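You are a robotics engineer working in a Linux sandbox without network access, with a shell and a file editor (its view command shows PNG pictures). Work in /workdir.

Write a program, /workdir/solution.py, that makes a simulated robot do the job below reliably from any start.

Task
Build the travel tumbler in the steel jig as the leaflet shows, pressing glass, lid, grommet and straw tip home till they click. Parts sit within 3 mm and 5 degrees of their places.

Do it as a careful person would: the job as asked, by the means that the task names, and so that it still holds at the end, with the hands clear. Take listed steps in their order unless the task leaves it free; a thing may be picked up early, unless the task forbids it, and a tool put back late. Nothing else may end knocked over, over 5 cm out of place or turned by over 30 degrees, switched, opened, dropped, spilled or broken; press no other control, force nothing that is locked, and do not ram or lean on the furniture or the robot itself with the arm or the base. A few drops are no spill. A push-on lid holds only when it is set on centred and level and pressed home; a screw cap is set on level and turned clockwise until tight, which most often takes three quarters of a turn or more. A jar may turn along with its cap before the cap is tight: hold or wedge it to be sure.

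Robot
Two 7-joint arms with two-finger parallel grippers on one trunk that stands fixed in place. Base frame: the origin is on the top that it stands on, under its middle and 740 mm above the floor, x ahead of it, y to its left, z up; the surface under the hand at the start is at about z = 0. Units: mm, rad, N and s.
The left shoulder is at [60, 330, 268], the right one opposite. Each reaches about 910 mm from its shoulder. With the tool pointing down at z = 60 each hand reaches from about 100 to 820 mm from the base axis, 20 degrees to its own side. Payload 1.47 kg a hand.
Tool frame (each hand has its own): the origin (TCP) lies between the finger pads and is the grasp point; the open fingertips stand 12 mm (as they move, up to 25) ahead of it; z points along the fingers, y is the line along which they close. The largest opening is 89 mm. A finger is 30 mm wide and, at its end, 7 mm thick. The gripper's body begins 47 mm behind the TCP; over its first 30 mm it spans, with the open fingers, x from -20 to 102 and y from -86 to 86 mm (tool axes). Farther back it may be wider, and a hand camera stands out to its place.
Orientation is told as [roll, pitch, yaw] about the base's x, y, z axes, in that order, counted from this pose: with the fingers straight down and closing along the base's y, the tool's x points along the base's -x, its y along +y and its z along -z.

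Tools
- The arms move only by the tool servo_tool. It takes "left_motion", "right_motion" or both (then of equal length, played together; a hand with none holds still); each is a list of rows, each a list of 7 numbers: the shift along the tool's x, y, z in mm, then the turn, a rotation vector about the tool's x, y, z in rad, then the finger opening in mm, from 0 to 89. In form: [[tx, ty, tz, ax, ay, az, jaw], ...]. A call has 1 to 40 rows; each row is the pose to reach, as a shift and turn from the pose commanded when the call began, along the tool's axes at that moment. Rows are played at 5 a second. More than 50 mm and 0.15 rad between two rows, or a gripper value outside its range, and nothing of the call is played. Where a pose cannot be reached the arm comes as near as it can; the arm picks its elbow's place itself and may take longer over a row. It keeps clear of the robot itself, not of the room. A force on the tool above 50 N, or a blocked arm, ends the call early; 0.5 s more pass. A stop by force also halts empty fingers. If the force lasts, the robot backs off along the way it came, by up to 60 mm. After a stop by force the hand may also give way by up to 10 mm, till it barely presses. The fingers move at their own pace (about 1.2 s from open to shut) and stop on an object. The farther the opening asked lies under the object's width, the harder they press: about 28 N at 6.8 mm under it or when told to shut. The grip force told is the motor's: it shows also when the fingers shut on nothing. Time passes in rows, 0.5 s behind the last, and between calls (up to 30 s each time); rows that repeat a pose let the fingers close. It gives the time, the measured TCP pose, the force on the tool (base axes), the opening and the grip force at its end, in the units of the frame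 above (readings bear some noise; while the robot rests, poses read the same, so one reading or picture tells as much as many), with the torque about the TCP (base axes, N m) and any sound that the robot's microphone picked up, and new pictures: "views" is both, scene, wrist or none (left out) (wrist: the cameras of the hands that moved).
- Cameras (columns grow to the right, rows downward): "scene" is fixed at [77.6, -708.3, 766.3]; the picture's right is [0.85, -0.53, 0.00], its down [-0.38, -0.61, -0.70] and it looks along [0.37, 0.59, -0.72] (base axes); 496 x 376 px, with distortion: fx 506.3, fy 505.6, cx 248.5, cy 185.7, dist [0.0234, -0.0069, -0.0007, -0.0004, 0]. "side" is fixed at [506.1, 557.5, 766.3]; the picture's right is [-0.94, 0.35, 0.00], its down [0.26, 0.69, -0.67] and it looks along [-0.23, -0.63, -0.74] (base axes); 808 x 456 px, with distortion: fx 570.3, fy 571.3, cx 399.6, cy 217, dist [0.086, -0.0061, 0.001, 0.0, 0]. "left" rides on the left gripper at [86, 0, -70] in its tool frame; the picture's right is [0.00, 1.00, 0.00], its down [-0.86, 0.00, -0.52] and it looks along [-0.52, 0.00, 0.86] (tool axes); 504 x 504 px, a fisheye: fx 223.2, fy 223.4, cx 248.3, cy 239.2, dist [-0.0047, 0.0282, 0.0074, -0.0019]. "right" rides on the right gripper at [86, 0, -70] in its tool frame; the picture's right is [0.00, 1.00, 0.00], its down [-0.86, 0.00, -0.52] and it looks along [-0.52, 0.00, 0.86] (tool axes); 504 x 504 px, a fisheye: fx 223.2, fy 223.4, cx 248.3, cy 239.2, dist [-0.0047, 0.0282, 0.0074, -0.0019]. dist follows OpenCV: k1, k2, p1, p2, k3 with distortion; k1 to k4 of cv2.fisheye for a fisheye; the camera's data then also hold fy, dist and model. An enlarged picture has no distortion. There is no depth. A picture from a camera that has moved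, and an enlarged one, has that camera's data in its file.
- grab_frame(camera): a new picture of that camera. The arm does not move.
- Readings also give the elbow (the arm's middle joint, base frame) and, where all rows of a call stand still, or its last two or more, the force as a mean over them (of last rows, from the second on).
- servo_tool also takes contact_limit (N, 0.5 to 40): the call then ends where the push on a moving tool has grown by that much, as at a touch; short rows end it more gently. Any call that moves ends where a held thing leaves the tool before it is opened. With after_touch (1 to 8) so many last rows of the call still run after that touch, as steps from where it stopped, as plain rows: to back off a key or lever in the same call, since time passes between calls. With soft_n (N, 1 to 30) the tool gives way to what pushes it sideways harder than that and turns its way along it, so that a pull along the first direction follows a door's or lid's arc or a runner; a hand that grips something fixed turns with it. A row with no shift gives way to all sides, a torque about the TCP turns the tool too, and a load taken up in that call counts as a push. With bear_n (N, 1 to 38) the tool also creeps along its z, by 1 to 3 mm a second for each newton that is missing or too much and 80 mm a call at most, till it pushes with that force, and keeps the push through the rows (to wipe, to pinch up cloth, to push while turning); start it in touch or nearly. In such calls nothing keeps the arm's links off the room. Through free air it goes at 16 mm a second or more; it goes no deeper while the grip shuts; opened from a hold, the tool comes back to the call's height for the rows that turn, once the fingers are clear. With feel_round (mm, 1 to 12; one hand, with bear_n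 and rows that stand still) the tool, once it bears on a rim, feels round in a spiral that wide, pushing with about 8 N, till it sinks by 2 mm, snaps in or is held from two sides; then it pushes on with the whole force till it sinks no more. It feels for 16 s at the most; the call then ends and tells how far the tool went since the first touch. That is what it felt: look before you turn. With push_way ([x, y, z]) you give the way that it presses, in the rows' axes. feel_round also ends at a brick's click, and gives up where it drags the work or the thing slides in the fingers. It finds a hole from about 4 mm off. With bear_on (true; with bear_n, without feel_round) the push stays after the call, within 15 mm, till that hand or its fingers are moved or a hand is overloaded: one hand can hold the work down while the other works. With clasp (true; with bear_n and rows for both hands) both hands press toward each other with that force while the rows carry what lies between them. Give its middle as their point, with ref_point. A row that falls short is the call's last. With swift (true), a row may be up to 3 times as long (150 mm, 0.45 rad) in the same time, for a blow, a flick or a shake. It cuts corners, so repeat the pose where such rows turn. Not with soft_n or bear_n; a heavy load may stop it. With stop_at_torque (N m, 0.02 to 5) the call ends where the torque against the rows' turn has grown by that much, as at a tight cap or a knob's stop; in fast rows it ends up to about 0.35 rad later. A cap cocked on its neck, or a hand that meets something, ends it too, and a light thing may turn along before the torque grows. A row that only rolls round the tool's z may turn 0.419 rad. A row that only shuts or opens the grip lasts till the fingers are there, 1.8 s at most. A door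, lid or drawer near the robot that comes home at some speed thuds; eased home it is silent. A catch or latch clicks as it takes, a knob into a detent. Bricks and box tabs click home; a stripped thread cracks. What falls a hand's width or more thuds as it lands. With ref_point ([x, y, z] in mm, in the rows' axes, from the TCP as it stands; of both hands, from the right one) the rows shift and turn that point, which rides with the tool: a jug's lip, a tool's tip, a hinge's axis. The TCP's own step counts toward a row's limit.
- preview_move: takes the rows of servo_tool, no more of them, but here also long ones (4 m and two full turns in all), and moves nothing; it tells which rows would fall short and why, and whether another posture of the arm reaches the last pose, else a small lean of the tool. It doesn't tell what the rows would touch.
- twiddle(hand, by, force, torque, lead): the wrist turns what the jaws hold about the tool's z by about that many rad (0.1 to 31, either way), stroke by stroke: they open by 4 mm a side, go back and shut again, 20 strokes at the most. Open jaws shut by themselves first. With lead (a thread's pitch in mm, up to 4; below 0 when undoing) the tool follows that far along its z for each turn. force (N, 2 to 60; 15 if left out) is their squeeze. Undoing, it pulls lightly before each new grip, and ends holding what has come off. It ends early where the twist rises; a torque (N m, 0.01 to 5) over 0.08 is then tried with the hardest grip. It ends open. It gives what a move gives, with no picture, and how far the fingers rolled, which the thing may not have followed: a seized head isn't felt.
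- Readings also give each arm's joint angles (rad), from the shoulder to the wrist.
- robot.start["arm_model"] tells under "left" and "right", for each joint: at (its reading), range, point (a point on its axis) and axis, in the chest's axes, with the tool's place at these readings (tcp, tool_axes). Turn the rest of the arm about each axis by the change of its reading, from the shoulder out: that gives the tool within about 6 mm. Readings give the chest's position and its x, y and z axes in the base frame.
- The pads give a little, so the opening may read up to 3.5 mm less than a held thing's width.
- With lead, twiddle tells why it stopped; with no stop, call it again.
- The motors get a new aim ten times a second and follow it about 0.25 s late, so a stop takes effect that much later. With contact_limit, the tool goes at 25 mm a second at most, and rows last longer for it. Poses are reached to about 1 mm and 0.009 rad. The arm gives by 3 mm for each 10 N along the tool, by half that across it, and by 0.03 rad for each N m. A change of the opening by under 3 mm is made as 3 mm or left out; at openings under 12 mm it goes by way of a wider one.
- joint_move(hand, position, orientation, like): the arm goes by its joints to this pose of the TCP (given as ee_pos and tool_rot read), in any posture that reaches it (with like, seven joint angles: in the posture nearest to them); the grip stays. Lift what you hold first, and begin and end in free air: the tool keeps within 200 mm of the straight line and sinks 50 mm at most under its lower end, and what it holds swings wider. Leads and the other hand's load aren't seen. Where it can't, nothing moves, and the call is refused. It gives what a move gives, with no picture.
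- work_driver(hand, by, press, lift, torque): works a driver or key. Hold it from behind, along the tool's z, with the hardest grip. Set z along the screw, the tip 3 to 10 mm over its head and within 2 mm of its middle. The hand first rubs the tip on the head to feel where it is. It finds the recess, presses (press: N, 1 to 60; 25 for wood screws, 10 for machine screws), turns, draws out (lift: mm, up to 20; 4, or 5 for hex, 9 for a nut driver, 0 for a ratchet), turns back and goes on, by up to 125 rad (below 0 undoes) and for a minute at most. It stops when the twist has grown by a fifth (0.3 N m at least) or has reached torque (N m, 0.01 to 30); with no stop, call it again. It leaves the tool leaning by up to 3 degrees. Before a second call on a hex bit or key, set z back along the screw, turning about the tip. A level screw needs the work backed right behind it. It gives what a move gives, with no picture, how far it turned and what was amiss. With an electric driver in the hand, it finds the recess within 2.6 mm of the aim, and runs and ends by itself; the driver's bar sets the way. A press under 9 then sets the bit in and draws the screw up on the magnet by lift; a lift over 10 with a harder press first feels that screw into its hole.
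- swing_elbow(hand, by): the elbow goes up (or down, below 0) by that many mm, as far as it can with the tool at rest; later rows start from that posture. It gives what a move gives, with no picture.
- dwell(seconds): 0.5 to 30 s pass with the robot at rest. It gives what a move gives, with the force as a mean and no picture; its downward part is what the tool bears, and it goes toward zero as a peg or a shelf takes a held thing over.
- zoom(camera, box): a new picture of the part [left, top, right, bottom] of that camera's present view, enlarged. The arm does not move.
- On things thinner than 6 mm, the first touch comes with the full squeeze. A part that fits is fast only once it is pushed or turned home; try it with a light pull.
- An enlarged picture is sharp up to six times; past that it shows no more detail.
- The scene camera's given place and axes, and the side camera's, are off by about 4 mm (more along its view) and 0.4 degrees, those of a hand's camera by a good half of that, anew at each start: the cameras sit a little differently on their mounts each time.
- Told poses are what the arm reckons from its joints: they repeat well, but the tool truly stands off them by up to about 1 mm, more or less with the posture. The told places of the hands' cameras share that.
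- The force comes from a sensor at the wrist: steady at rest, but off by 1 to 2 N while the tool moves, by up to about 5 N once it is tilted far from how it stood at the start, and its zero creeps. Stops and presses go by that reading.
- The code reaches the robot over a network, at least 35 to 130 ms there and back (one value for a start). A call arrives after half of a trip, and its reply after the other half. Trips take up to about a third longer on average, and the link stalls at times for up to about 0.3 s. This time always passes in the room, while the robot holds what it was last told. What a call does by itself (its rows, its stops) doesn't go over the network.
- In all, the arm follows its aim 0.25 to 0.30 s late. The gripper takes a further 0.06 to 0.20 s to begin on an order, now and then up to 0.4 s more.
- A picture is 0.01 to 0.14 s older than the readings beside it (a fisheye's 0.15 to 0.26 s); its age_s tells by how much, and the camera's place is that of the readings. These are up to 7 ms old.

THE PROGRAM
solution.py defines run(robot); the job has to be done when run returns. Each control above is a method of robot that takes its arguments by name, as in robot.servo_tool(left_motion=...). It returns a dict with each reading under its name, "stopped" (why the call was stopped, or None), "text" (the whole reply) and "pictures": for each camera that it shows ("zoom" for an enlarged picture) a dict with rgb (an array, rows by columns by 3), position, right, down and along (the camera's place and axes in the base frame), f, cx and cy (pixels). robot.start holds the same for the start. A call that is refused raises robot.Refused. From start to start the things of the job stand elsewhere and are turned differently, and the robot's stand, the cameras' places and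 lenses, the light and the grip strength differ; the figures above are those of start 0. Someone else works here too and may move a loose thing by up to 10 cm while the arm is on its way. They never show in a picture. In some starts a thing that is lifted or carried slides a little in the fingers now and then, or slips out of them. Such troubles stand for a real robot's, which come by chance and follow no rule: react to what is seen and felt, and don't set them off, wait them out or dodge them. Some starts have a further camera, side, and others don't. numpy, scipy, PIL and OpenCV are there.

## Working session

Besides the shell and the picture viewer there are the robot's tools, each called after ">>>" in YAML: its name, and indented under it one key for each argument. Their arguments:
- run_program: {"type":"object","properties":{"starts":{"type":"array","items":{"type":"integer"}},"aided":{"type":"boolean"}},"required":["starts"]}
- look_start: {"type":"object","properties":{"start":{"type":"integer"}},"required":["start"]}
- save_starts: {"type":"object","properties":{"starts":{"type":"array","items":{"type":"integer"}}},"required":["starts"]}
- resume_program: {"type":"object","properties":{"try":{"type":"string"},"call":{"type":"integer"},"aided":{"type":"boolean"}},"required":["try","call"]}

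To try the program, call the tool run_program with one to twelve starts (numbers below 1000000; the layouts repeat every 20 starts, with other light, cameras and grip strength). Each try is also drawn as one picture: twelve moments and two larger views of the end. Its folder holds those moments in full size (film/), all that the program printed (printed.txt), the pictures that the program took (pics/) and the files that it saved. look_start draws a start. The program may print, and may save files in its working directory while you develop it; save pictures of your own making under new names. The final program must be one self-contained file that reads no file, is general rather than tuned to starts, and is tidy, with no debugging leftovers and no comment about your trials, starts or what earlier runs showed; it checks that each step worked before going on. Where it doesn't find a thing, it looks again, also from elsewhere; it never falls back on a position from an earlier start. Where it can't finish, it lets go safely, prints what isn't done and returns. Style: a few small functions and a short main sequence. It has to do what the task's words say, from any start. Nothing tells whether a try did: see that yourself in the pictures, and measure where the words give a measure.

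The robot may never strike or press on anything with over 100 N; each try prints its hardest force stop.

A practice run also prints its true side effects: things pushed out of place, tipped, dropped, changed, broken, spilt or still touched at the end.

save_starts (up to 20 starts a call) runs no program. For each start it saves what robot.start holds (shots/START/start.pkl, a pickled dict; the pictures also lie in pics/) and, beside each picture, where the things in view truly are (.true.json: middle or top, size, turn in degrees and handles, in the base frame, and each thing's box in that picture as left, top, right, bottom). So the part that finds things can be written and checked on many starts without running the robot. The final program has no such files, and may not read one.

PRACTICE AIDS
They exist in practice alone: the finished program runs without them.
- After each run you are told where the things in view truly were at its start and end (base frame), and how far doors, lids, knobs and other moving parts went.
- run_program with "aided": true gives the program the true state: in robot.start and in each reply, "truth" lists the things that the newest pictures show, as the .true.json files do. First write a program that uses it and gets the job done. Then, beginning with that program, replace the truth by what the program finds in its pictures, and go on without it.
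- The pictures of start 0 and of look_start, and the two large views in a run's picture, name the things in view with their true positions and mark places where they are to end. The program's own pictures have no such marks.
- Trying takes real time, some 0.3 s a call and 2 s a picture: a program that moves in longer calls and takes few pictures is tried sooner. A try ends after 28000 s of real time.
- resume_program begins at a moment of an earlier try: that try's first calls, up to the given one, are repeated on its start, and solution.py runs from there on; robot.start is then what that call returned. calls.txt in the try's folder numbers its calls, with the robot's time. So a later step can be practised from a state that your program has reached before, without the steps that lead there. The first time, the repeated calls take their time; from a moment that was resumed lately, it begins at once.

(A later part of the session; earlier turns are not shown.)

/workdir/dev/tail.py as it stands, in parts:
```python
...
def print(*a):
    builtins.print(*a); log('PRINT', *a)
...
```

```bash
cd /workdir && sed -n 850,1265p solution.py
```

```text
def locate(cell, hand, part, near, closely):
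    """Looks for a part near a place, then on and round its tray and the jig; failing that, it is on the tumbler."""
    cell.things.pop(part, None)
    tray, jig = cell.trays[hand], cell.things[JIG].foot
    for middle in (near, tray, jig, (tray + jig) / 2, *(tray + 120 * circle(4))):
        for upright in search(cell, hand, middle, [part], FAINT if closely else FOUND).values():
            if body := examine(cell, hand, upright) if closely else upright:
                cell.things[part] = body
                return
    on_top = standing(part, *cell.mouth(part), bearing(RIGHT))
    cell.things[part] = examine(cell, hand, on_top) or on_top
    cell.travel(hand, tips_at(on_top.top + 30 * UP, hand.easy_yaw, hand.jaw))


def jig_sights(cell, hand):
    """Where the hand's camera sees the jig from all round, as far as it shows."""
    for yaw, aside, z in (0, 60, 220), (-1.2, -20, 100), (1.2, 0, 200), (1.2, 20, 130), (0, 0, 90):
        jig, axes = cell.things[JIG], pointing_down(hand.easy_yaw + yaw * hand.side)
        cell.travel(hand, Pose(jig.foot + aside * axes[:, 1] + z * UP, axes))
        view = hand.close_view(jig.hull(10))
        seen = fit(view, jig, jig.top, [4, 4, 3, 0.003, 0.003, 0])
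        if seen.match > SURE:
            yield *view.told, (seen.top - view.eye) @ view.axes


def calibrate(cell, hand):
    """Finds how the hand's camera truly sits, from pictures of the jig."""
    def misfit(state):
        errors = [(state[6:] - place - axes @ state[:3]) @ axes @ turn(state[3:6]) - seen for place, axes, seen in sights]
        return np.r_[np.ravel(errors) / 0.35, state[:3] / 2, state[3:6] / 0.004, (state[8] - JIG.height) / 0.3]

    for _ in range(4):
        sights = list(jig_sights(cell, hand))
        best = least_squares(misfit, np.r_[hand.fix, cell.things[JIG].top], loss="soft_l1", f_scale=2)
        if len(sights) > 3 and np.abs(best.fun).max() < 6:
            hand.fix = best.x[:6]
            cell.things[JIG] = standing(JIG, *best.x[6:8], 0)
            return
        follow_jig(cell, hand)
    raise Trouble("the jig does not show clearly")


def levelling(axis, onto=UP):
    """The least turn that lays an axis onto another."""
    normal = np.cross(unit(axis), onto)
    return turn(unit(normal) * np.arctan2(np.linalg.norm(normal), unit(axis) @ onto))


def carrying(held, axes, foot):
    """The pose, near to axes, in which the held part stands upright at foot, its loop to the right."""
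    axes = levelling(axes @ held.axes[:, 2]) @ axes
    if held.part.loop:
        axes = turn((bearing(RIGHT) - bearing(axes @ held.axes[:, 0])) * UP) @ axes
    return Pose(foot - axes @ held.foot, axes)


def grasp_pose(body, yaw, lean, side):
    """Where the hand takes a part: across its middle, or by the wall on one side; yaw and lean count from the part."""
    part = body.part
    axes = levelling(UP, body.axes[:, 2]) @ pointing_down(yaw, lean)
    tips = body.at(part.height - part.grip_depth) + side * part.pinch * axes[:, 1]
    if lean > 0.3:
        beyond = min(part.radius - 1.5, 12)
        tips += (15 * np.sin(lean) + beyond * np.cos(lean)) * body.axes[:, 2] + beyond * axes[:, 2]
    return Pose(tips - fingertips(part.grip_width) * axes[:, 2], axes)


def choose_grasp(cell, hand, body, shun):
    """The least awkward yaw, lean and side to take a part by, away from the yaws to shun."""
    part, gap = body.part, hand.jaw

    def cost(choice):
        pose = grasp_pose(body, *choice)
        spheres = hand_spheres(gap)
        total = cell.awkwardness(hand, pose, gap, (part,))
        total += BARRED * ((pose.place[2] + spheres[:, :3] @ pose.axes[2] - spheres[:, 3]).min() < -5)
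        total += sum(40 * (abs(wrapped(2 * (choice[0] - yaw))) < 1) for yaw in shun)
        if part.loop:
            over_glass = carrying(pose.to_tool(body), pose.axes, cell.mouth(part))
            total += cell.awkwardness(hand, over_glass, part.grip_width, (part, JIG, *cell.built))
            total += 2 * BARRED * (choice[2] * pose.axes[:, 1] @ body.axes[:, 0] > 0.3)
        return total

    choices = list(product(YAWS, (0, -0.1, 0.1, -0.2, 0.2), (-1, 1) if part.pinch else (0,)))
    if body.tilt > 0.5 and not part.pinch:
        choices = [(bearing(-body.axes[:, 2]), min(body.tilt, np.pi / 2), 0)]
    best = min(choices, key=cost)
    return best if body.stands or cost(best) < BARRED and body.tilt - best[1] < 0.9 else None


def measure(cell, hand, doubt, *guesses):
    """A part's place, from an enlarged picture."""
    body = guesses[0]
    hiders = [Fingers(hand.pose, hand.gap), *(other for other in cell.others(body.part) if apart(other.foot, body.foot) < 220)]
    if body.part is STRAW and body.foot[2] < 10:
        hiders.append(standing(HOLDER, *body.foot))
    view = hand.close_view(*(guess.hull(6 + 1.5 * doubt[0]) for guess in guesses))
    return max((fit(view, guess, guess.top, doubt, hiders=hiders) for guess in guesses), key=lambda seen: seen.match)


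def pick(cell, hand, part, shun):
    """Takes a part from where it stands or lies, and lifts it."""
    hand.set_jaw(part.grip_width + (22 if cell.things[part].stands else 10))
    choice = choose_grasp(cell, hand, cell.things[part], shun)
    if choice is None:
        raise Trouble(f"the {part.name} lies so that it cannot be taken")
    for _ in range(3):
        body = cell.things[part]
        cell.travel(hand, grasp_pose(body, *choice).shifted((part.grip_depth + 22) * UP))
        upright = [standing(part, *body.foot[:2], floor, bearing(body.axes[:, 0])) for floor in (TRAY_FLOOR, 0)]
        lean = 0.003 if body.stands and part is not STRAW else 0.03
        seen = measure(cell, hand, [4, 4, 0.5, lean, lean, 0.08], *(upright if body.stands else [body]))
        if seen.match < SURE:
            raise Trouble(f"the {part.name} is not where it was")
        cell.things[part] = seen
        if apart(seen.top, body.top) < 6:
            break
    pose = grasp_pose(seen, *choice)
    hand.go(pose.shifted(-(part.grip_depth + 12) * pose.axes[:, 2]))
    if hand.feel(pose, 3, 4) and np.linalg.norm(hand.pose.place - pose.place) > part.grip_depth / 6:
        shun.append(choice[0])
        raise Trouble(f"the fingers met something beside the {part.name}")
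    hand.set_jaw(part.grip_width - 8.5)
    if hand.empty or hand.gap > part.grip_width + 2.5:
        raise Trouble(f"the fingers missed the {part.name}")
    held = hand.pose.to_tool(seen)
    hand.held = held.shifted([0, -choice[2] * part.pinch - held.at(part.height - part.grip_depth)[1], 0])
    hand.taken_at = hand.pose
    hand.go(hand.aim.shifted(30 * (seen.axes[:, 2] if seen.stands else UP)), 6)


def sight(cell, hand, host):
    """Measures the held part and what it goes onto, in one picture; tells how far either had moved."""
    pose, part, target = hand.pose, hand.held.part, cell.things[host]
    squash = np.diag([1, np.clip(hand.gap / part.grip_width, 0.712, 1) if part.soft else 1, 1])
    held = pose.to_base(hand.held.moved(squash, 0))
    slid = [held.shifted(-slide * held.axes[:, 2]) for slide in np.arange(0, part.grip_depth - 2, 6)]
    rim = [target.at(host.height - down) + (host.radius + 8) * circle(12) for down in (-4, 15)]
    view, fingers = hand.close_view(held.hull(7), slid[-1].hull(3), *rim), Fingers(pose, hand.gap)
    pivot = held.at(part.height - part.grip_depth / 2)
    doubt = [2.5, 0.6, 3, 0.05 if part.pinch else 0.012, 0.06, 0.04 * bool(part.loop)]
    frame = pointing_down(pose.yaw)
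    seen = max((fit(view, guess, pivot, doubt, frame, [fingers]) for guess in slid), key=lambda seen: seen.match)
    hiders = [fingers, seen, *(body for body in cell.tumbler() if body.part is not host)]
    lean = 0.015 if host is STRAW else 0.002
    found = fit(view, target, target.top, [2.5, 2.5, 0.5, lean, lean, 0], hiders=hiders)
    if min(seen.match, found.match) < SURE:
        return np.inf
    eased, before = pose.to_tool(seen).moved(np.linalg.inv(squash), 0), hand.held
    hand.held = Body(part, eased.foot, Rotation.from_matrix(eased.axes).as_matrix())
    cell.things[host] = found
    return max(np.abs(hand.held.hull() - before.hull()).max(), np.linalg.norm(found.top - target.top))


def line_up(cell, hand):
    """Holds the part beside and above its place until a picture agrees with what the hand believes."""
    part = hand.held.part

    def cost(yaw):
        axes = turn((yaw - hand.aim.yaw) * UP) @ hand.aim.axes
        seated = carrying(hand.held, axes, cell.things[JIG].foot + part.seat * UP)
        return cell.awkwardness(hand, seated, part.grip_width + 14, (part, JIG, *cell.built))

    axes = turn((min(YAWS, key=cost) - hand.aim.yaw) * UP) @ hand.aim.axes
    for aside in 0, 0, 12, -12:
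        pose = carrying(hand.held, axes, cell.mouth(part) + (14 + max(part.grip_depth, 10)) * UP)
        peek = [54, 44 + aside / 3, 0] if part is STRAW else [-0.9 * part.radius, aside, 0]
        cell.travel(hand, pose.shifted(pointing_down(pose.yaw) @ peek))
        if sight(cell, hand, HOSTS[part]) < 3.5:
            return
    raise Trouble(f"the {part.name} and its place do not show clearly")


def bear_down(hand, goal, zero, force, done=lambda: False):
    """Pushes straight down toward a pose in small steps, giving way sideways, up to a force or until done."""
    for _ in range(200):
        felt = hand.force - zero
        if done() or felt[2] > force - 0.7 or hand.pose.place[2] < goal.place[2]:
            return
        aside = np.clip(0.3 * felt + 0.5 * (goal.place - hand.pose.place), -1.2, 1.2)
        if hand.nudge(np.r_[aside[:2], -np.clip((force - felt[2]) / 2, 0.8, 1.8)]):
            return


def ease_off(hand, line):
    hand.play([line.at_height(hand.pose.place[2] + 0.3)] * 2)


def lower(cell, hand, miss, zero):
    """Lowers the held part by touch, till it is seated or the fingers are about to land; tells whether it went in."""
    part, mouth = hand.held.part, cell.mouth(hand.held.part)
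    entry = carrying(hand.held, hand.aim.axes, mouth + miss)
    depth = mouth[2] - part.seat
    if part.grip_width / 2 < HOSTS[part].top[1]:
        lowest = entry.place[2] + fingertips(hand.gap) * entry.axes[2, 2] - 15 * abs(entry.axes[2, 0])
        depth = min(depth, lowest - mouth[2])
    hand.go(entry.at_height(hand.aim.place[2]))
    if not any(hand.feel(entry.shifted(above * UP), 5, 2.5) for above in (10, 4)):
        hand.feel(entry.shifted(-(depth + 3) * UP), 2.2, 2.5)
    bear_down(hand, entry.shifted((1.5 - depth) * UP), zero, 3 if part.soft or part.pinch else 7)
    return entry.place[2] - hand.pose.place[2] > part.least_depth or part.click and cell.clicked(part)


def insert(cell, hand):
    """Puts the held part into its place and lets go of it."""
    part = hand.held.part
    for miss in (0, 0, *(1.3 * circle(4))):
        line_up(cell, hand)
        zero, axes = hand.force, hand.aim.axes
        if lower(cell, hand, miss, zero):
            break
        hand.go(hand.aim.shifted(14 * UP))
    else:
        raise Trouble(f"the {part.name} does not go in")
    home = carrying(hand.held, axes, np.r_[cell.things[LID if part is TIP else HOSTS[part]].top[:2], part.seat - 5])
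    if part.click and not part.soft:
        bear_down(hand, home, zero, 0.85 * float(hand.reading("grip_force")), lambda: cell.clicked(part))
    ease_off(hand, home)
    let_go(cell, hand, cell.mouth(part)[2])


def let_go(cell, hand, floor=0.0):
    """Opens the fingers, and lifts them clear of the part and of a height."""
    body, hand.held = hand.pose.to_base(hand.held), None
    cell.things[body.part] = body
    hand.set_jaw(body.part.grip_width + 16)
    hand.go(hand.aim.at_height(max(body.top[2], floor) + 50), 12)


def put_back(cell, hand):
    """Sets the held part down by touch where it was taken from."""
    held, origin, axes = hand.held, cell.things[hand.held.part], hand.taken_at.axes
    axes = levelling(axes @ held.axes[:, 2], origin.axes[:, 2]) @ axes
    pose = Pose(origin.foot - axes @ held.foot, axes)
    cell.travel(hand, pose.shifted((held.part.grip_depth + HOLDER.height + 10) * UP))
    hand.feel(pose.shifted(-8 * UP), 3, 2.5)
    let_go(cell, hand)


def tips_at(spot, yaw, gap, lean=0.0):
    axes = pointing_down(yaw, lean)
    return Pose(spot - fingertips(gap) * axes[:, 2], axes)


def press(hand, spot, yaw, gap, end, force, done=lambda: False):
    """Brings the fingertips down from above a spot, to a height at most, and presses; tells whether they met anything."""
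    line = tips_at(spot, yaw, gap)
    hand.set_jaw(gap)
    hand.go(line.shifted(16 * UP))
    hand.go(line.shifted(8 * UP))
    zero = hand.force
    met = hand.feel(line.at_height(end + fingertips(gap)), 2.2, 2.5)
    bear_down(hand, line.at_height(end + fingertips(gap) + 0.5), zero, force, done)
    ease_off(hand, line)
    hand.set_jaw(gap and gap + 6)
    hand.go(line.shifted(26 * UP), 12)
    return met


def push_home(cell, hand, part, again):
    """Presses a part into its place with the fingertips; a ring or band first flush with the glass, then down along it."""
    body, mouth, end = cell.things[part], cell.mouth(part), part.seat + part.height - 3
    spot = np.r_[mouth[:2], max(body.top[2], mouth[2])]
    if part.click:
        return press(hand, spot, hand.aim.yaw, part.push_gap, end, 40, lambda: cell.clicked(part))
    if HOSTS[part] is not GLASS or body.top[2] > mouth[2] - 1:
        return press(hand, spot, hand.aim.yaw, part.push_gap, end, 6)
    return press(hand, spot + (5.5 + 0.8 * (-1) ** again * (again > 1)) * RIGHT, np.pi, 62, end, 4)


def inspect(cell, hand, part):
    """Looks how a part that has been put on sits."""
    last = cell.things[part]
    home = standing(part, *cell.mouth(part)[:2], part.seat, bearing(last.axes[:, 0]))
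    doubt = [1, 1, 4, 0.06, 0.06, 0.12] if part.loop else [0.7, 0.7, 2.5, 0.02, 0.02, 0]
    seen = measure(cell, hand, doubt, home, last)
    if seen.match > SURE:
        cell.things[part] = seen
    return seen


def settle(cell, hand, part):
    """Presses a part until it is heard and seen to sit in its place."""
    for again in range(6):
        seen = inspect(cell, hand, part)
        seated = seen.match > SURE and abs(seen.foot[2] - part.seat) < (4.5 if part.click else 2.2) and seen.tilt < 0.07
        if seated and (cell.clicked(part) or not part.click):
            return
        if not push_home(cell, hand, part, again) and seen.match < SURE:
            break
    raise Trouble(f"the {part.name} does not sit in its place")


def aim_loop(cell, hand):
    """Turns the carry ring on the glass until its loop points to the right, by closing the fingers round the loop."""
    def round_loop(back):
        pose = tips_at(cell.things[RING].at(3) + (LOOP_OFFSET + 5) * RIGHT, np.pi / 2, 26, -0.25)
        return pose.shifted(-back * pose.axes[:, 2])

    hand.set_jaw(64)
    for _ in range(5):
        above = Pose(round_loop(135).place, pointing_down(np.pi / 2))
        cell.travel(hand, above)
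        hand.go(round_loop(55), 12)
        seen = inspect(cell, hand, RING)
        aimed = seen.axes[:, 0] @ RIGHT > np.cos(0.045)
        if seen.match > SURE and not aimed and not hand.feel(round_loop(0), 3, 3):
            hand.set_jaw(26.2)
            hand.set_jaw(64)
        hand.go(above, 12)
        if seen.match < SURE:
            follow_jig(cell, hand)
        elif aimed:
            return
    raise Trouble("the loop of the carry ring does not point to the right")


def plumb(cell, hand, part):
    """Stands the straw upright, as it is free to lean in the grommet, by lifting it a little over the lid's middle."""
    def centred(yaw):
        return grasp_pose(standing(part, *cell.things[LID].top[:2], part.seat), yaw, 0, 0)

    hand.set_jaw(part.grip_width + 22)
    for _ in range(7):
        yaw = min(hand.aim.yaw + np.array([-0.5, 0.5]) * np.pi,
                  key=lambda yaw: cell.awkwardness(hand, centred(yaw), hand.jaw, (TIP, STRAW, GROMMET, LID)))
        cell.travel(hand, centred(yaw).shifted(60 * UP))
        lid, seen = (measure(cell, hand, [2, 2, 0.4, lean, lean, 0], standing(one, *cell.things[one].top[:2], one.seat))
                     for one, lean in ((LID, 0.003), (part, 0.02)))
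        if min(lid.match, seen.match) < SURE:
            follow_jig(cell, hand)
            continue
        cell.things.update({LID: lid, part: seen})
        if apart(seen.top, lid.top) < 1.8:
            return
        if not hand.feel(centred(yaw), 3, 3):
            hand.set_jaw(part.grip_width - 2)
            hand.play([centred(yaw).shifted(lift * UP) for lift in (2, 3, 3, 2, 0, 0)])
            hand.set_jaw(part.grip_width + 22)
    raise Trouble("the straw does not stand upright")


def recover(cell, hand, part, closely):
    """After a mishap: makes sure of where the jig and the part now are."""
    near = hand.aim.place if part in cell.things else cell.trays[hand]
    if hand.held and (follow_jig(cell, hand) or part is STRAW):
        return
    if hand.held:
        put_back(cell, hand)
        return
    hand.set_jaw(part.grip_width + 22)
    if apart(near, cell.things[JIG].foot) < 100:
        follow_jig(cell, hand)
    locate(cell, hand, part, near, closely)


def install(cell, hand, part):
    """Brings one part into its place and makes sure of it, with new tries after mishaps."""
    shun = []
    for attempt in range(8):
        try:
            if attempt or part not in cell.things:
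                recover(cell, hand, part, attempt > 1)
            if not hand.held and not cell.is_on(part):
                pick(cell, hand, part, shun)
            if hand.held:
                insert(cell, hand)
            settle(cell, hand, part)
            if part in (STRAW, TIP):
                plumb(cell, hand, part)
            cell.built.append(part)
            return
        except Trouble as trouble:
            print("Trying again:", trouble)
    raise Trouble(f"the {part.name} could not be put in its place")


def withdraw(cell):
    """Sets down what the hands still hold and takes them away."""
    for hand in cell.hands:
        with suppress(Trouble):
            if hand.held:
                put_back(cell, hand)
        with suppress(Trouble):
            park(cell, hand)


def prepare(cell):
    """Finds all things, and how the hands' cameras sit."""
    survey(cell)
    for hand in cell.hands:
        cell.things.update(search(cell, hand, cell.trays[hand], SHARES[hand.name]))
        park(cell, hand)
    for hand in cell.hands:
        calibrate(cell, hand)
        park(cell, hand)


def run(robot):
    cell = Cell(robot)
    left, right = cell.hands
    try:
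        prepare(cell)
        for part in SHARES["left"]:
            install(cell, left, part)
        aim_loop(cell, left)
        park(cell, left)
        for part in SHARES["right"]:
            install(cell, right, part)
        park(cell, right)
        aim_loop(cell, left)
        print("The tumbler is built.")
    except Trouble as trouble:
        undone = [part.name for part in STEPS if part not in cell.built] or ["the last check"]
        print(f"Stopped: {trouble}. Not done: {', '.join(undone)}.")
    withdraw(cell)
```

```bash
cd /workdir && python - <<'E'
import ast,re,collections
src=open('solution.py').read()
t=ast.parse(src)
words=collections.Counter(re.findall(r'[A-Za-z_][A-Za-z_0-9]*',src))
for n in ast.walk(t):
    if isinstance(n,(ast.FunctionDef,ast.ClassDef)) and words[n.name]<2: print('unused def',n.name)
    if isinstance(n,ast.Name) and isinstance(n.ctx,ast.Store) and words[n.id]<2: print('unused name',n.id,n.lineno)
    if isinstance(n,ast.alias) and words[n.asname or n.name]<2: print('unused import',n.name)
for f in ast.walk(t):
    if isinstance(f,ast.FunctionDef):
        st={n.id for n in ast.walk(f) if isinstance(n,ast.Name) and isinstance(n.ctx,ast.Store)}|{a.arg for a in f.args.args}
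        ld={n.id for n in ast.walk(f) if isinstance(n,ast.Name) and isinstance(n.ctx,ast.Load)}
        u=st-ld-{'_','self'}
        if u: print(f.name,u)
L=sorted(((f.end_lineno-f.lineno+1,f.name) for f in ast.walk(t) if isinstance(f,ast.FunctionDef)),reverse=True)
print(L[:10],len(L))
print(max(map(len,src.splitlines())))
E
```

```text
[(33, 'fit'), (29, 'pick'), (24, 'fill_colour'), (24, 'edges'), (23, 'plumb'), (22, 'likeness'), (22, 'aim_loop'), (21, 'sight'), (21, 'choose_grasp'), (19, 'install')] 133
127
```

```bash
cd /workdir && cp solution.py tmp/final_candidate_1.py && md5sum solution.py
```

```text
dd196db8acf56995b02413ce478b7d97  solution.py
```

>>> run_program:
  starts: [200,201,202,203,204,205,206,207,208,209,210,211]
  aided: false

```text
start 200: the program ran to its end; ended at 538 s after 284 calls; force stops 0; side effects: none; picture: runs/038_start200/film.png
truly, at the start (base frame, mm): steel jig middle [343.0, -47.0, 11.0], turned 84.0 degrees; silicone boot middle [262.0, 152.0, 19.0], turned 71.0 degrees; cork band middle [366.0, 116.0, 26.0], turned 71.0 degrees; carry ring middle [292.0, 239.0, 11.0], turned 131.0 degrees; long steel straw middle [385.0, -354.0, 103.0], turned 88.0 degrees; slim tumbler glass middle [396.0, 205.0, 70.0], turned 71.0 degrees; tumbler lid middle [388.0, -262.0, 19.0], turned 88.0 degrees; straw grommet middle [278.0, -259.0, 15.0], turned 88.0 degrees; straw tip middle [276.0, -351.0, 21.0], turned 88.0 degrees; tea towel middle [490.0, -599.0, 23.0], its own corners [[623.0, -512.0, 22.0], [606.0, -596.0, 1.0], [393.0, -636.0, 1.0], [514.0, -572.0, 45.0]], 24% lying open; tumbler leaflet middle [590.0, -89.0, 133.0], turned -90.0 degrees; red lid tray middle [332.0, -308.0, 15.0],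 turned -92.0 degrees; red body tray middle [329.0, 178.0, 7.0], turned -109.0 degrees
truly, at the end (base frame, mm): steel jig middle [343.0, -47.0, 11.0], turned 84.0 degrees; silicone boot middle [344.0, -47.0, 26.0], turned 72.0 degrees; cork band middle [343.0, -46.0, 95.0], turned 72.0 degrees; carry ring middle [343.0, -57.0, 122.0], turned -90.0 degrees; long steel straw middle [344.0, -47.0, 118.0], turned 89.0 degrees; slim tumbler glass middle [344.0, -47.0, 81.0], turned 71.0 degrees; tumbler lid middle [344.0, -47.0, 151.0], turned 88.0 degrees; straw grommet middle [344.0, -47.0, 164.0], turned 89.0 degrees; straw tip middle [344.0, -47.0, 219.0], turned 88.0 degrees; tea towel middle [490.0, -599.0, 23.0], its own corners [[623.0, -512.0, 22.0], [606.0, -596.0, 1.0], [393.0, -636.0, 1.0], [514.0, -572.0, 45.0]], 24% lying open; red lid tray middle [332.0, -308.0, 15.0], turned -92.0 degrees; red body tray middle [329.0, 178.0, 7.0], turned -109.0 degrees
The tumbler is built.

start 201: the program ran to its end; ended at 542 s after 298 calls; force stops 0; side effects: none; picture: runs/038_start201/film.png
truly, at the start (base frame, mm): steel jig middle [200.0, 73.0, 11.0], turned 96.0 degrees; silicone boot middle [232.0, 242.0, 19.0], turned 91.0 degrees; cork band middle [342.0, 244.0, 26.0], turned 91.0 degrees; carry ring middle [230.0, 335.0, 11.0], turned 151.0 degrees; long steel straw middle [349.0, -251.0, 103.0], turned 91.0 degrees; slim tumbler glass middle [340.0, 338.0, 70.0], turned 91.0 degrees; tumbler lid middle [348.0, -159.0, 19.0], turned 91.0 degrees; straw grommet middle [238.0, -161.0, 15.0], turned 91.0 degrees; straw tip middle [239.0, -253.0, 21.0], turned 91.0 degrees; tumbler leaflet middle [563.0, 52.0,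 133.0], turned -91.0 degrees; red lid tray middle [294.0, -207.0, 15.0], turned -89.0 degrees; red body tray middle [286.0, 290.0, 7.0], turned -89.0 degrees
truly, at the end (base frame, mm): steel jig middle [200.0, 73.0, 11.0], turned 96.0 degrees; silicone boot middle [200.0, 72.0, 26.0], turned 119.0 degrees; cork band middle [200.0, 73.0, 95.0], turned 93.0 degrees; carry ring middle [201.0, 61.0, 122.0], turned -88.0 degrees; long steel straw middle [200.0, 72.0, 118.0], turned 91.0 degrees; slim tumbler glass middle [200.0, 72.0, 81.0], turned 91.0 degrees; tumbler lid middle [200.0, 72.0, 151.0], turned 91.0 degrees; straw grommet middle [200.0, 72.0, 164.0], turned 90.0 degrees; straw tip middle [200.0, 72.0, 219.0], turned 91.0 degrees; tea towel middle [440.0, -499.0, 23.0], its own corners [[573.0, -412.0, 22.0], [556.0, -496.0, 1.0], [343.0, -536.0, 1.0], [463.0, -472.0, 45.0]], 24% lying open; red body tray middle [286.0, 290.0, 7.0], turned -89.0 degrees; red lid tray middle [294.0, -207.0, 15.0], turned -89.0 degrees
The tumbler is built.

start 202: the program ran to its end; ended at 667 s after 347 calls; force stops 0; side effects: none; picture: runs/038_start202/film.png
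truly, at the start (base frame, mm): steel jig middle [278.0, 48.0, 11.0], turned -41.0 degrees; silicone boot middle [286.0, 234.0, 19.0], turned 100.0 degrees; cork band middle [394.0, 252.0, 26.0], turned 100.0 degrees; carry ring middle [270.0, 325.0, 11.0], turned 160.0 degrees; long steel straw middle [391.0, -249.0, 103.0], turned 88.0 degrees; slim tumbler glass middle [379.0, 345.0, 70.0], turned 100.0 degrees; tumbler lid middle [393.0, -157.0, 19.0], turned 88.0 degrees; straw grommet middle [283.0, -154.0, 15.0], turned 88.0 degrees; straw tip middle [281.0, -246.0, 21.0], turned 88.0 degrees; red lid tray middle [337.0, -202.0, 15.0], turned -92.0 degrees; tumbler leaflet middle [591.0, 15.0, 133.0], turned -85.0 degrees; tea towel middle [490.0, -499.0, 23.0], its own corners [[623.0, -412.0, 22.0], [606.0, -496.0, 1.0], [393.0, -536.0, 1.0], [514.0, -472.0, 45.0]], 24% lying open; red body tray middle [332.0, 289.0, 7.0], turned -80.0 degrees
truly, at the end (base frame, mm): steel jig middle [278.0, 48.0, 11.0], turned -41.0 degrees; silicone boot middle [279.0, 49.0, 26.0], turned -136.0 degrees; cork band middle [279.0, 49.0, 95.0], turned 100.0 degrees; carry ring middle [279.0, 37.0, 122.0], turned -88.0 degrees; long steel straw middle [279.0, 49.0, 118.0], turned 79.0 degrees; slim tumbler glass middle [279.0, 49.0, 81.0], turned 100.0 degrees; tumbler lid middle [279.0, 49.0, 151.0], turned 89.0 degrees; straw grommet middle [279.0, 49.0, 164.0], turned 90.0 degrees; straw tip middle [278.0, 49.0, 219.0], turned 88.0 degrees; tea towel middle [490.0, -499.0, 23.0], its own corners [[623.0, -412.0, 22.0], [606.0, -496.0, 1.0], [393.0, -536.0, 1.0], [514.0, -472.0, 45.0]], 24% lying open; red body tray middle [332.0, 289.0, 7.0], turned -80.0 degrees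; red lid tray middle [337.0, -202.0, 15.0], turned -92.0 degrees
Trying again: the boot and its place do not show clearly
Trying again: the boot slipped out of the fingers
The tumbler is built.

start 203: the program ran to its end; ended at 579 s after 314 calls; force stops 0; side effects: none; picture: runs/038_start203/film.png
truly, at the start (base frame, mm): steel jig middle [226.0, 146.0, 11.0], turned 136.0 degrees; silicone boot middle [232.0, 347.0, 19.0], turned 93.0 degrees; cork band middle [342.0, 352.0, 26.0], turned 93.0 degrees; carry ring middle [228.0, 439.0, 11.0], turned 153.0 degrees; long steel straw middle [357.0, -187.0, 103.0], turned 91.0 degrees; slim tumbler glass middle [337.0, 446.0, 70.0], turned 93.0 degrees; tumbler lid middle [356.0, -95.0, 19.0], turned 91.0 degrees; straw grommet middle [246.0, -96.0, 15.0], turned 91.0 degrees; straw tip middle [247.0, -188.0, 21.0], turned 91.0 degrees; red lid tray middle [302.0, -142.0, 15.0], turned -89.0 degrees; tumbler leaflet middle [548.0, 171.0, 133.0], turned -95.0 degrees; tea towel middle [440.0, -399.0, 23.0], its own corners [[573.0, -312.0, 22.0], [556.0, -396.0, 1.0], [343.0, -436.0, 1.0], [463.0, -372.0, 45.0]], 24% lying open; red body tray middle [285.0, 396.0, 7.0], turned -87.0 degrees
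truly, at the end (base frame, mm): steel jig middle [226.0, 146.0, 11.0], turned 136.0 degrees; silicone boot middle [227.0, 147.0, 26.0], turned 116.0 degrees; cork band middle [227.0, 146.0, 95.0], turned 92.0 degrees; carry ring middle [226.0, 135.0, 122.0], turned -91.0 degrees; long steel straw middle [227.0, 147.0, 118.0], turned 90.0 degrees; slim tumbler glass middle [227.0, 147.0, 81.0], turned 91.0 degrees; tumbler lid middle [227.0, 147.0, 151.0], turned 90.0 degrees; straw grommet middle [227.0, 147.0, 164.0], turned 90.0 degrees; straw tip middle [227.0, 147.0, 219.0], turned 91.0 degrees; tea towel middle [440.0, -399.0, 23.0], its own corners [[573.0, -312.0, 22.0], [556.0, -396.0, 1.0], [343.0, -436.0, 1.0], [463.0, -372.0, 45.0]], 24% lying open; red body tray middle [285.0, 396.0, 7.0], turned -87.0 degrees; tumbler leaflet middle [548.0, 171.0, 133.0], turned -95.0 degrees
The tumbler is built.

start 204: the program ran to its end; ended at 536 s after 276 calls; force stops 0; side effects: none; picture: runs/038_start204/film.png
truly, at the start (base frame, mm): steel jig middle [286.0, -123.0, 11.0], turned -170.0 degrees; silicone boot middle [288.0, 133.0, 19.0], turned 84.0 degrees; cork band middle [397.0, 122.0, 26.0], turned 84.0 degrees; carry ring middle [297.0, 225.0, 11.0], turned 144.0 degrees; long steel straw middle [406.0, -378.0, 103.0], turned 91.0 degrees; slim tumbler glass middle [407.0, 215.0, 70.0], turned 84.0 degrees; tumbler lid middle [405.0, -286.0, 19.0], turned 91.0 degrees; straw grommet middle [295.0, -288.0, 15.0], turned 91.0 degrees; straw tip middle [296.0, -380.0, 21.0], turned 91.0 degrees; tumbler leaflet middle [605.0, -32.0, 133.0], turned -88.0 degrees; red lid tray middle [351.0, -334.0, 15.0], turned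 -89.0 degrees; red body tray middle [347.0, 174.0, 7.0], turned -96.0 degrees; tea towel middle [490.0, -599.0, 23.0], its own corners [[623.0, -512.0, 22.0], [606.0, -596.0, 1.0], [393.0, -636.0, 1.0], [513.0, -572.0, 45.0]], 24% lying open
truly, at the end (base frame, mm): steel jig middle [286.0, -123.0, 11.0], turned -170.0 degrees; silicone boot middle [285.0, -123.0, 26.0], turned 89.0 degrees; cork band middle [286.0, -123.0, 95.0], turned 84.0 degrees; carry ring middle [285.0, -135.0, 122.0], turned -91.0 degrees; long steel straw middle [286.0, -122.0, 118.0], turned 91.0 degrees; slim tumbler glass middle [285.0, -123.0, 81.0], turned 85.0 degrees; tumbler lid middle [285.0, -123.0, 151.0], turned 91.0 degrees; straw grommet middle [285.0, -123.0, 164.0], turned 128.0 degrees; straw tip middle [286.0, -122.0, 219.0], turned 91.0 degrees; red lid tray middle [351.0, -334.0, 15.0], turned -89.0 degrees; tea towel middle [490.0, -599.0, 23.0], its own corners [[623.0, -512.0, 22.0], [606.0, -596.0, 1.0], [393.0, -636.0, 1.0], [513.0, -572.0, 45.0]], 24% lying open; red body tray middle [347.0, 174.0, 7.0], turned -96.0 degrees
The tumbler is built.

start 205: the program ran to its end; ended at 559 s after 318 calls; force stops 0; side effects: none; picture: runs/038_start205/film.png
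truly, at the start (base frame, mm): steel jig middle [362.0, 47.0, 11.0], turned -152.0 degrees; silicone boot middle [290.0, 215.0, 19.0], turned 85.0 degrees; cork band middle [400.0, 206.0, 26.0], turned 85.0 degrees; carry ring middle [298.0, 307.0, 11.0], turned 145.0 degrees; long steel straw middle [391.0, -257.0, 103.0], turned 87.0 degrees; slim tumbler glass middle [407.0, 300.0, 70.0], turned 85.0 degrees; tumbler lid middle [395.0, -165.0, 19.0], turned 87.0 degrees; straw grommet middle [285.0, -160.0, 15.0], turned 87.0 degrees; straw tip middle [281.0, -252.0, 21.0], turned 87.0 degrees; red lid tray middle [338.0, -210.0, 15.0], turned -93.0 degrees; tumbler leaflet middle [592.0, 63.0, 133.0], turned -90.0 degrees; red body tray middle [349.0, 257.0, 7.0], turned -95.0 degrees; tea towel middle [490.0, -499.0, 23.0], its own corners [[623.0, -412.0, 22.0], [606.0, -496.0, 1.0], [393.0, -536.0, 1.0], [514.0, -472.0, 45.0]], 24% lying open
truly, at the end (base frame, mm): steel jig middle [362.0, 47.0, 11.0], turned -152.0 degrees; silicone boot middle [362.0, 47.0, 26.0], turned 89.0 degrees; cork band middle [362.0, 46.0, 95.0], turned 84.0 degrees; carry ring middle [362.0, 36.0, 122.0], turned -92.0 degrees; long steel straw middle [362.0, 45.0, 118.0], turned 87.0 degrees; slim tumbler glass middle [362.0, 47.0, 81.0], turned 81.0 degrees; tumbler lid middle [362.0, 47.0, 151.0], turned 87.0 degrees; straw grommet middle [362.0, 47.0, 164.0], turned 90.0 degrees; straw tip middle [362.0, 47.0, 220.0], turned 88.0 degrees; tea towel middle [490.0, -499.0, 23.0], its own corners [[623.0, -412.0, 22.0], [606.0, -496.0, 1.0], [393.0, -536.0, 1.0], [514.0, -472.0, 45.0]], 24% lying open; red body tray middle [349.0, 257.0, 7.0], turned -95.0 degrees;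 red lid tray middle [338.0, -210.0, 15.0], turned -93.0 degrees
The tumbler is built.

start 206: the program ran to its end; ended at 517 s after 281 calls; force stops 0; side effects: none; picture: runs/038_start206/film.png
truly, at the start (base frame, mm): steel jig middle [293.0, 4.0, 11.0], turned -14.0 degrees; silicone boot middle [278.0, 231.0, 19.0], turned 91.0 degrees; cork band middle [388.0, 233.0, 26.0], turned 91.0 degrees; carry ring middle [277.0, 324.0, 11.0], turned 151.0 degrees; long steel straw middle [398.0, -266.0, 103.0], turned 94.0 degrees; slim tumbler glass middle [387.0, 327.0, 70.0], turned 91.0 degrees; tumbler lid middle [392.0, -174.0, 19.0], turned 94.0 degrees; straw grommet middle [282.0, -181.0, 15.0], turned 94.0 degrees; straw tip middle [288.0, -273.0, 21.0], turned 94.0 degrees; red lid tray middle [340.0, -224.0, 15.0], turned -86.0 degrees; tumbler leaflet middle [587.0, -4.0, 133.0], turned -92.0 degrees; tea towel middle [490.0, -499.0, 23.0], its own corners [[623.0, -412.0, 22.0], [606.0, -496.0, 1.0], [393.0, -536.0, 1.0], [514.0, -472.0, 45.0]], 24% lying open; red body tray middle [332.0, 279.0, 7.0], turned -89.0 degrees
truly, at the end (base frame, mm): steel jig middle [293.0, 4.0, 11.0], turned -14.0 degrees; silicone boot middle [293.0, 5.0, 26.0], turned 91.0 degrees; cork band middle [292.0, 5.0, 95.0], turned 91.0 degrees; carry ring middle [294.0, -6.0, 122.0], turned -88.0 degrees; long steel straw middle [293.0, 3.0, 118.0], turned 94.0 degrees; slim tumbler glass middle [293.0, 5.0, 81.0], turned 91.0 degrees; tumbler lid middle [293.0, 5.0, 151.0], turned 94.0 degrees; straw grommet middle [293.0, 5.0, 164.0], turned 90.0 degrees; straw tip middle [293.0, 5.0, 220.0], turned 94.0 degrees; tea towel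 middle [490.0, -499.0, 23.0], its own corners [[623.0, -412.0, 22.0], [606.0, -496.0, 1.0], [393.0, -536.0, 1.0], [514.0, -472.0, 45.0]], 24% lying open; red body tray middle [332.0, 279.0, 7.0], turned -89.0 degrees; red lid tray middle [340.0, -224.0, 15.0], turned -86.0 degrees
The tumbler is built.

start 207: the program ran to its end; ended at 577 s after 322 calls; force stops 0; side effects: none; picture: runs/038_start207/film.png
truly, at the start (base frame, mm): steel jig middle [243.0, 47.0, 11.0], turned -21.0 degrees; silicone boot middle [232.0, 219.0, 19.0], turned 84.0 degrees; cork band middle [341.0, 207.0, 26.0], turned 84.0 degrees; carry ring middle [242.0, 311.0, 11.0], turned 144.0 degrees; long steel straw middle [347.0, -241.0, 103.0], turned 90.0 degrees; slim tumbler glass middle [351.0, 300.0, 70.0], turned 84.0 degrees; tumbler lid middle [348.0, -149.0, 19.0], turned 90.0 degrees; straw grommet middle [238.0, -148.0, 15.0], turned 90.0 degrees; straw tip middle [237.0, -240.0, 21.0], turned 90.0 degrees; tumbler leaflet middle [550.0, 54.0, 133.0], turned -89.0 degrees; tea towel middle [440.0, -499.0, 23.0], its own corners [[573.0, -412.0, 22.0], [556.0, -496.0, 1.0], [343.0, -536.0, 1.0], [463.0, -472.0, 45.0]], 24% lying open; red body tray middle [292.0, 259.0, 7.0], turned -96.0 degrees; red lid tray middle [293.0, -195.0, 15.0], turned -90.0 degrees
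truly, at the end (base frame, mm): steel jig middle [243.0, 47.0, 11.0], turned -21.0 degrees; silicone boot middle [243.0, 48.0, 26.0], turned 70.0 degrees; cork band middle [244.0, 48.0, 95.0], turned 83.0 degrees; carry ring middle [243.0, 37.0, 122.0], turned -92.0 degrees; long steel straw middle [244.0, 47.0, 118.0], turned 89.0 degrees; slim tumbler glass middle [243.0, 48.0, 81.0], turned 83.0 degrees; tumbler lid middle [243.0, 48.0, 151.0], turned 89.0 degrees; straw grommet middle [243.0, 48.0, 164.0], turned 90.0 degrees; straw tip middle [242.0, 49.0, 220.0], turned 89.0 degrees; tea towel middle [440.0, -499.0, 23.0], its own corners [[573.0, -412.0, 22.0], [556.0, -496.0, 1.0], [343.0, -536.0, 1.0], [463.0, -472.0, 45.0]], 24% lying open; red body tray middle [292.0, 259.0, 7.0], turned -96.0 degrees; red lid tray middle [293.0, -195.0, 15.0], turned -90.0 degrees
The tumbler is built.

start 208: the program ran to its end; ended at 654 s after 355 calls; force stops 0; side effects: none; picture: runs/038_start208/film.png
truly, at the start (base frame, mm): steel jig middle [310.0, -114.0, 11.0], turned -161.0 degrees; silicone boot middle [272.0, 130.0, 19.0], turned 80.0 degrees; cork band middle [381.0, 111.0, 26.0], turned 80.0 degrees; carry ring middle [288.0, 221.0, 11.0], turned 140.0 degrees; long steel straw middle [404.0, -357.0, 103.0], turned 99.0 degrees; slim tumbler glass middle [397.0, 204.0, 70.0], turned 80.0 degrees; tumbler lid middle [390.0, -266.0, 19.0], turned 99.0 degrees; straw grommet middle [281.0, -283.0, 15.0], turned 99.0 degrees; straw tip middle [296.0, -374.0, 21.0], turned 99.0 degrees; tumbler leaflet middle [612.0, -76.0, 133.0], turned -89.0 degrees; red lid tray middle [343.0, -321.0, 15.0], turned -81.0 degrees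; red body tray middle [334.0, 167.0, 7.0], turned -100.0 degrees; tea towel middle [490.0, -599.0, 23.0], its own corners [[623.0, -512.0, 22.0], [606.0, -596.0, 1.0], [393.0, -636.0, 1.0], [514.0, -572.0, 45.0]], 24% lying open
truly, at the end (base frame, mm): steel jig middle [310.0, -113.0, 11.0], turned -161.0 degrees; silicone boot middle [310.0, -113.0, 26.0], turned 84.0 degrees; cork band middle [311.0, -113.0, 95.0], turned 80.0 degrees; carry ring middle [311.0, -124.0, 122.0], turned -91.0 degrees; long steel straw middle [310.0, -113.0, 118.0], turned 99.0 degrees; slim tumbler glass middle [310.0, -113.0, 81.0], turned 81.0 degrees; tumbler lid middle [310.0, -113.0, 151.0], turned 99.0 degrees; straw grommet middle [310.0, -113.0, 164.0], turned 87.0 degrees; straw tip middle [310.0, -113.0, 219.0], turned 99.0 degrees; tea towel middle [490.0, -599.0, 23.0], its own corners [[623.0, -512.0, 22.0], [606.0, -596.0, 1.0], [393.0, -636.0, 1.0], [514.0, -572.0, 45.0]], 24% lying open; red lid tray middle [343.0, -321.0, 15.0], turned -81.0 degrees
Trying again: the cork band is not where it was
The tumbler is built.

start 209: the program ran to its end; ended at 630 s after 325 calls; force stops 0; side effects: none; picture: runs/038_start209/film.png
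truly, at the start (base frame, mm): steel jig middle [295.0, -93.0, 11.0], turned 87.0 degrees; silicone boot middle [248.0, 142.0, 19.0], turned 89.0 degrees; cork band middle [358.0, 139.0, 26.0], turned 89.0 degrees; carry ring middle [250.0, 234.0, 11.0], turned 149.0 degrees; long steel straw middle [357.0, -375.0, 103.0], turned 96.0 degrees; slim tumbler glass middle [360.0, 233.0, 70.0], turned 89.0 degrees; tumbler lid middle [348.0, -284.0, 19.0], turned 96.0 degrees; straw grommet middle [238.0, -295.0, 15.0], turned 96.0 degrees; straw tip middle [247.0, -386.0, 21.0], turned 96.0 degrees; tumbler leaflet middle [545.0, -111.0, 133.0], turned -88.0 degrees; red lid tray middle [298.0, -336.0, 15.0], turned -84.0 degrees; red body tray middle [304.0, 187.0, 7.0], turned -91.0 degrees; tea towel middle [440.0, -599.0, 23.0], its own corners [[573.0, -512.0, 22.0], [556.0, -596.0, 1.0], [343.0, -636.0, 1.0], [463.0, -572.0, 45.0]], 24% lying open
truly, at the end (base frame, mm): steel jig middle [295.0, -93.0, 11.0], turned 86.0 degrees; silicone boot middle [295.0, -92.0, 26.0], turned 87.0 degrees; cork band middle [296.0, -92.0, 95.0], turned 89.0 degrees; carry ring middle [296.0, -103.0, 122.0], turned -90.0 degrees; long steel straw middle [295.0, -93.0, 118.0], turned 97.0 degrees; slim tumbler glass middle [295.0, -92.0, 81.0], turned 89.0 degrees; tumbler lid middle [295.0, -92.0, 151.0], turned 78.0 degrees; straw grommet middle [295.0, -92.0, 164.0], turned 141.0 degrees; straw tip middle [295.0, -92.0, 219.0], turned 82.0 degrees; tea towel middle [440.0, -599.0, 23.0], its own corners [[573.0, -512.0, 22.0], [556.0, -596.0, 1.0], [343.0, -636.0, 1.0], [463.0, -572.0, 45.0]], 24% lying open; red lid tray middle [298.0, -336.0, 15.0], turned -84.0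 degrees; red body tray middle [304.0, 187.0, 7.0], turned -91.0 degrees
Trying again: the lid is not where it was
Trying again: the hand met something on its way down
The tumbler is built.

start 210: the program ran to its end; ended at 533 s after 270 calls; force stops 0; side effects: none; picture: runs/038_start210/film.png
truly, at the start (base frame, mm): steel jig middle [287.0, 7.0, 11.0], turned 91.0 degrees; silicone boot middle [289.0, 215.0, 19.0], turned 93.0 degrees; cork band middle [399.0, 222.0, 26.0], turned 93.0 degrees; carry ring middle [284.0, 308.0, 11.0], turned 153.0 degrees; long steel straw middle [405.0, -267.0, 103.0], turned 90.0 degrees; slim tumbler glass middle [393.0, 316.0, 70.0], turned 93.0 degrees; tumbler lid middle [405.0, -175.0, 19.0], turned 90.0 degrees; straw grommet middle [295.0, -175.0, 15.0], turned 90.0 degrees; straw tip middle [296.0, -267.0, 21.0], turned 90.0 degrees; tea towel middle [490.0, -499.0, 23.0], its own corners [[623.0, -412.0, 22.0], [606.0, -496.0, 1.0], [393.0, -536.0, 1.0], [513.0, -472.0, 45.0]], 24% lying open; tumbler leaflet middle [600.0, 106.0, 133.0], turned -95.0 degrees; red lid tray middle [350.0, -222.0, 15.0], turned -90.0 degrees; red body tray middle [341.0, 265.0, 7.0], turned -87.0 degrees
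truly, at the end (base frame, mm): steel jig middle [287.0, 7.0, 11.0], turned 91.0 degrees; silicone boot middle [288.0, 7.0, 26.0], turned 89.0 degrees; cork band middle [287.0, 8.0, 95.0], turned 95.0 degrees; carry ring middle [288.0, -4.0, 122.0], turned -89.0 degrees; long steel straw middle [288.0, 7.0, 118.0], turned 95.0 degrees; slim tumbler glass middle [288.0, 7.0, 81.0], turned 99.0 degrees; tumbler lid middle [288.0, 7.0, 151.0], turned 90.0 degrees; straw grommet middle [288.0, 7.0, 164.0], turned 90.0 degrees; straw tip middle [288.0, 7.0, 219.0], turned 90.0 degrees; tea towel middle [490.0, -499.0, 23.0], its own corners [[623.0, -412.0, 22.0], [606.0, -496.0, 1.0], [393.0, -536.0, 1.0], [513.0, -472.0, 45.0]], 24% lying open; red body tray middle [341.0, 265.0, 7.0], turned -87.0 degrees; red lid tray middle [350.0, -222.0, 15.0], turned -90.0 degrees
The tumbler is built.

start 211: the program ran to its end; ended at 580 s after 310 calls; force stops 0; side effects: none; picture: runs/038_start211/film.png
truly, at the start (base frame, mm): steel jig middle [355.0, 82.0, 11.0], turned 170.0 degrees; silicone boot middle [237.0, 264.0, 19.0], turned 87.0 degrees; cork band middle [347.0, 258.0, 26.0], turned 87.0 degrees; carry ring middle [242.0, 356.0, 11.0], turned 147.0 degrees; long steel straw middle [351.0, -200.0, 103.0], turned 96.0 degrees; slim tumbler glass middle [352.0, 352.0, 70.0], turned 87.0 degrees; tumbler lid middle [340.0, -108.0, 19.0], turned 96.0 degrees; straw grommet middle [231.0, -121.0, 15.0], turned 96.0 degrees; straw tip middle [241.0, -212.0, 21.0], turned 96.0 degrees; tumbler leaflet middle [547.0, 70.0, 133.0], turned -87.0 degrees; red lid tray middle [291.0, -161.0, 15.0], turned -84.0 degrees; red body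 tray middle [295.0, 308.0, 7.0], turned -93.0 degrees
truly, at the end (base frame, mm): steel jig middle [355.0, 82.0, 11.0], turned 170.0 degrees; silicone boot middle [356.0, 82.0, 26.0], turned 122.0 degrees; cork band middle [355.0, 82.0, 95.0], turned 141.0 degrees; carry ring middle [355.0, 71.0, 122.0], turned -92.0 degrees; long steel straw middle [356.0, 82.0, 118.0], turned 100.0 degrees; slim tumbler glass middle [356.0, 82.0, 81.0], turned 87.0 degrees; tumbler lid middle [356.0, 82.0, 151.0], turned 97.0 degrees; straw grommet middle [356.0, 82.0, 164.0], turned 89.0 degrees; straw tip middle [356.0, 82.0, 219.0], turned 96.0 degrees; tea towel middle [440.0, -449.0, 23.0], its own corners [[573.0, -362.0, 22.0], [556.0, -446.0, 1.0], [343.0, -486.0, 1.0], [463.0, -422.0, 45.0]], 24% lying open; red body tray middle [295.0, 308.0, 7.0], turned -93.0 degrees
Trying again: the cork band is not where it was
The tumbler is built.
```

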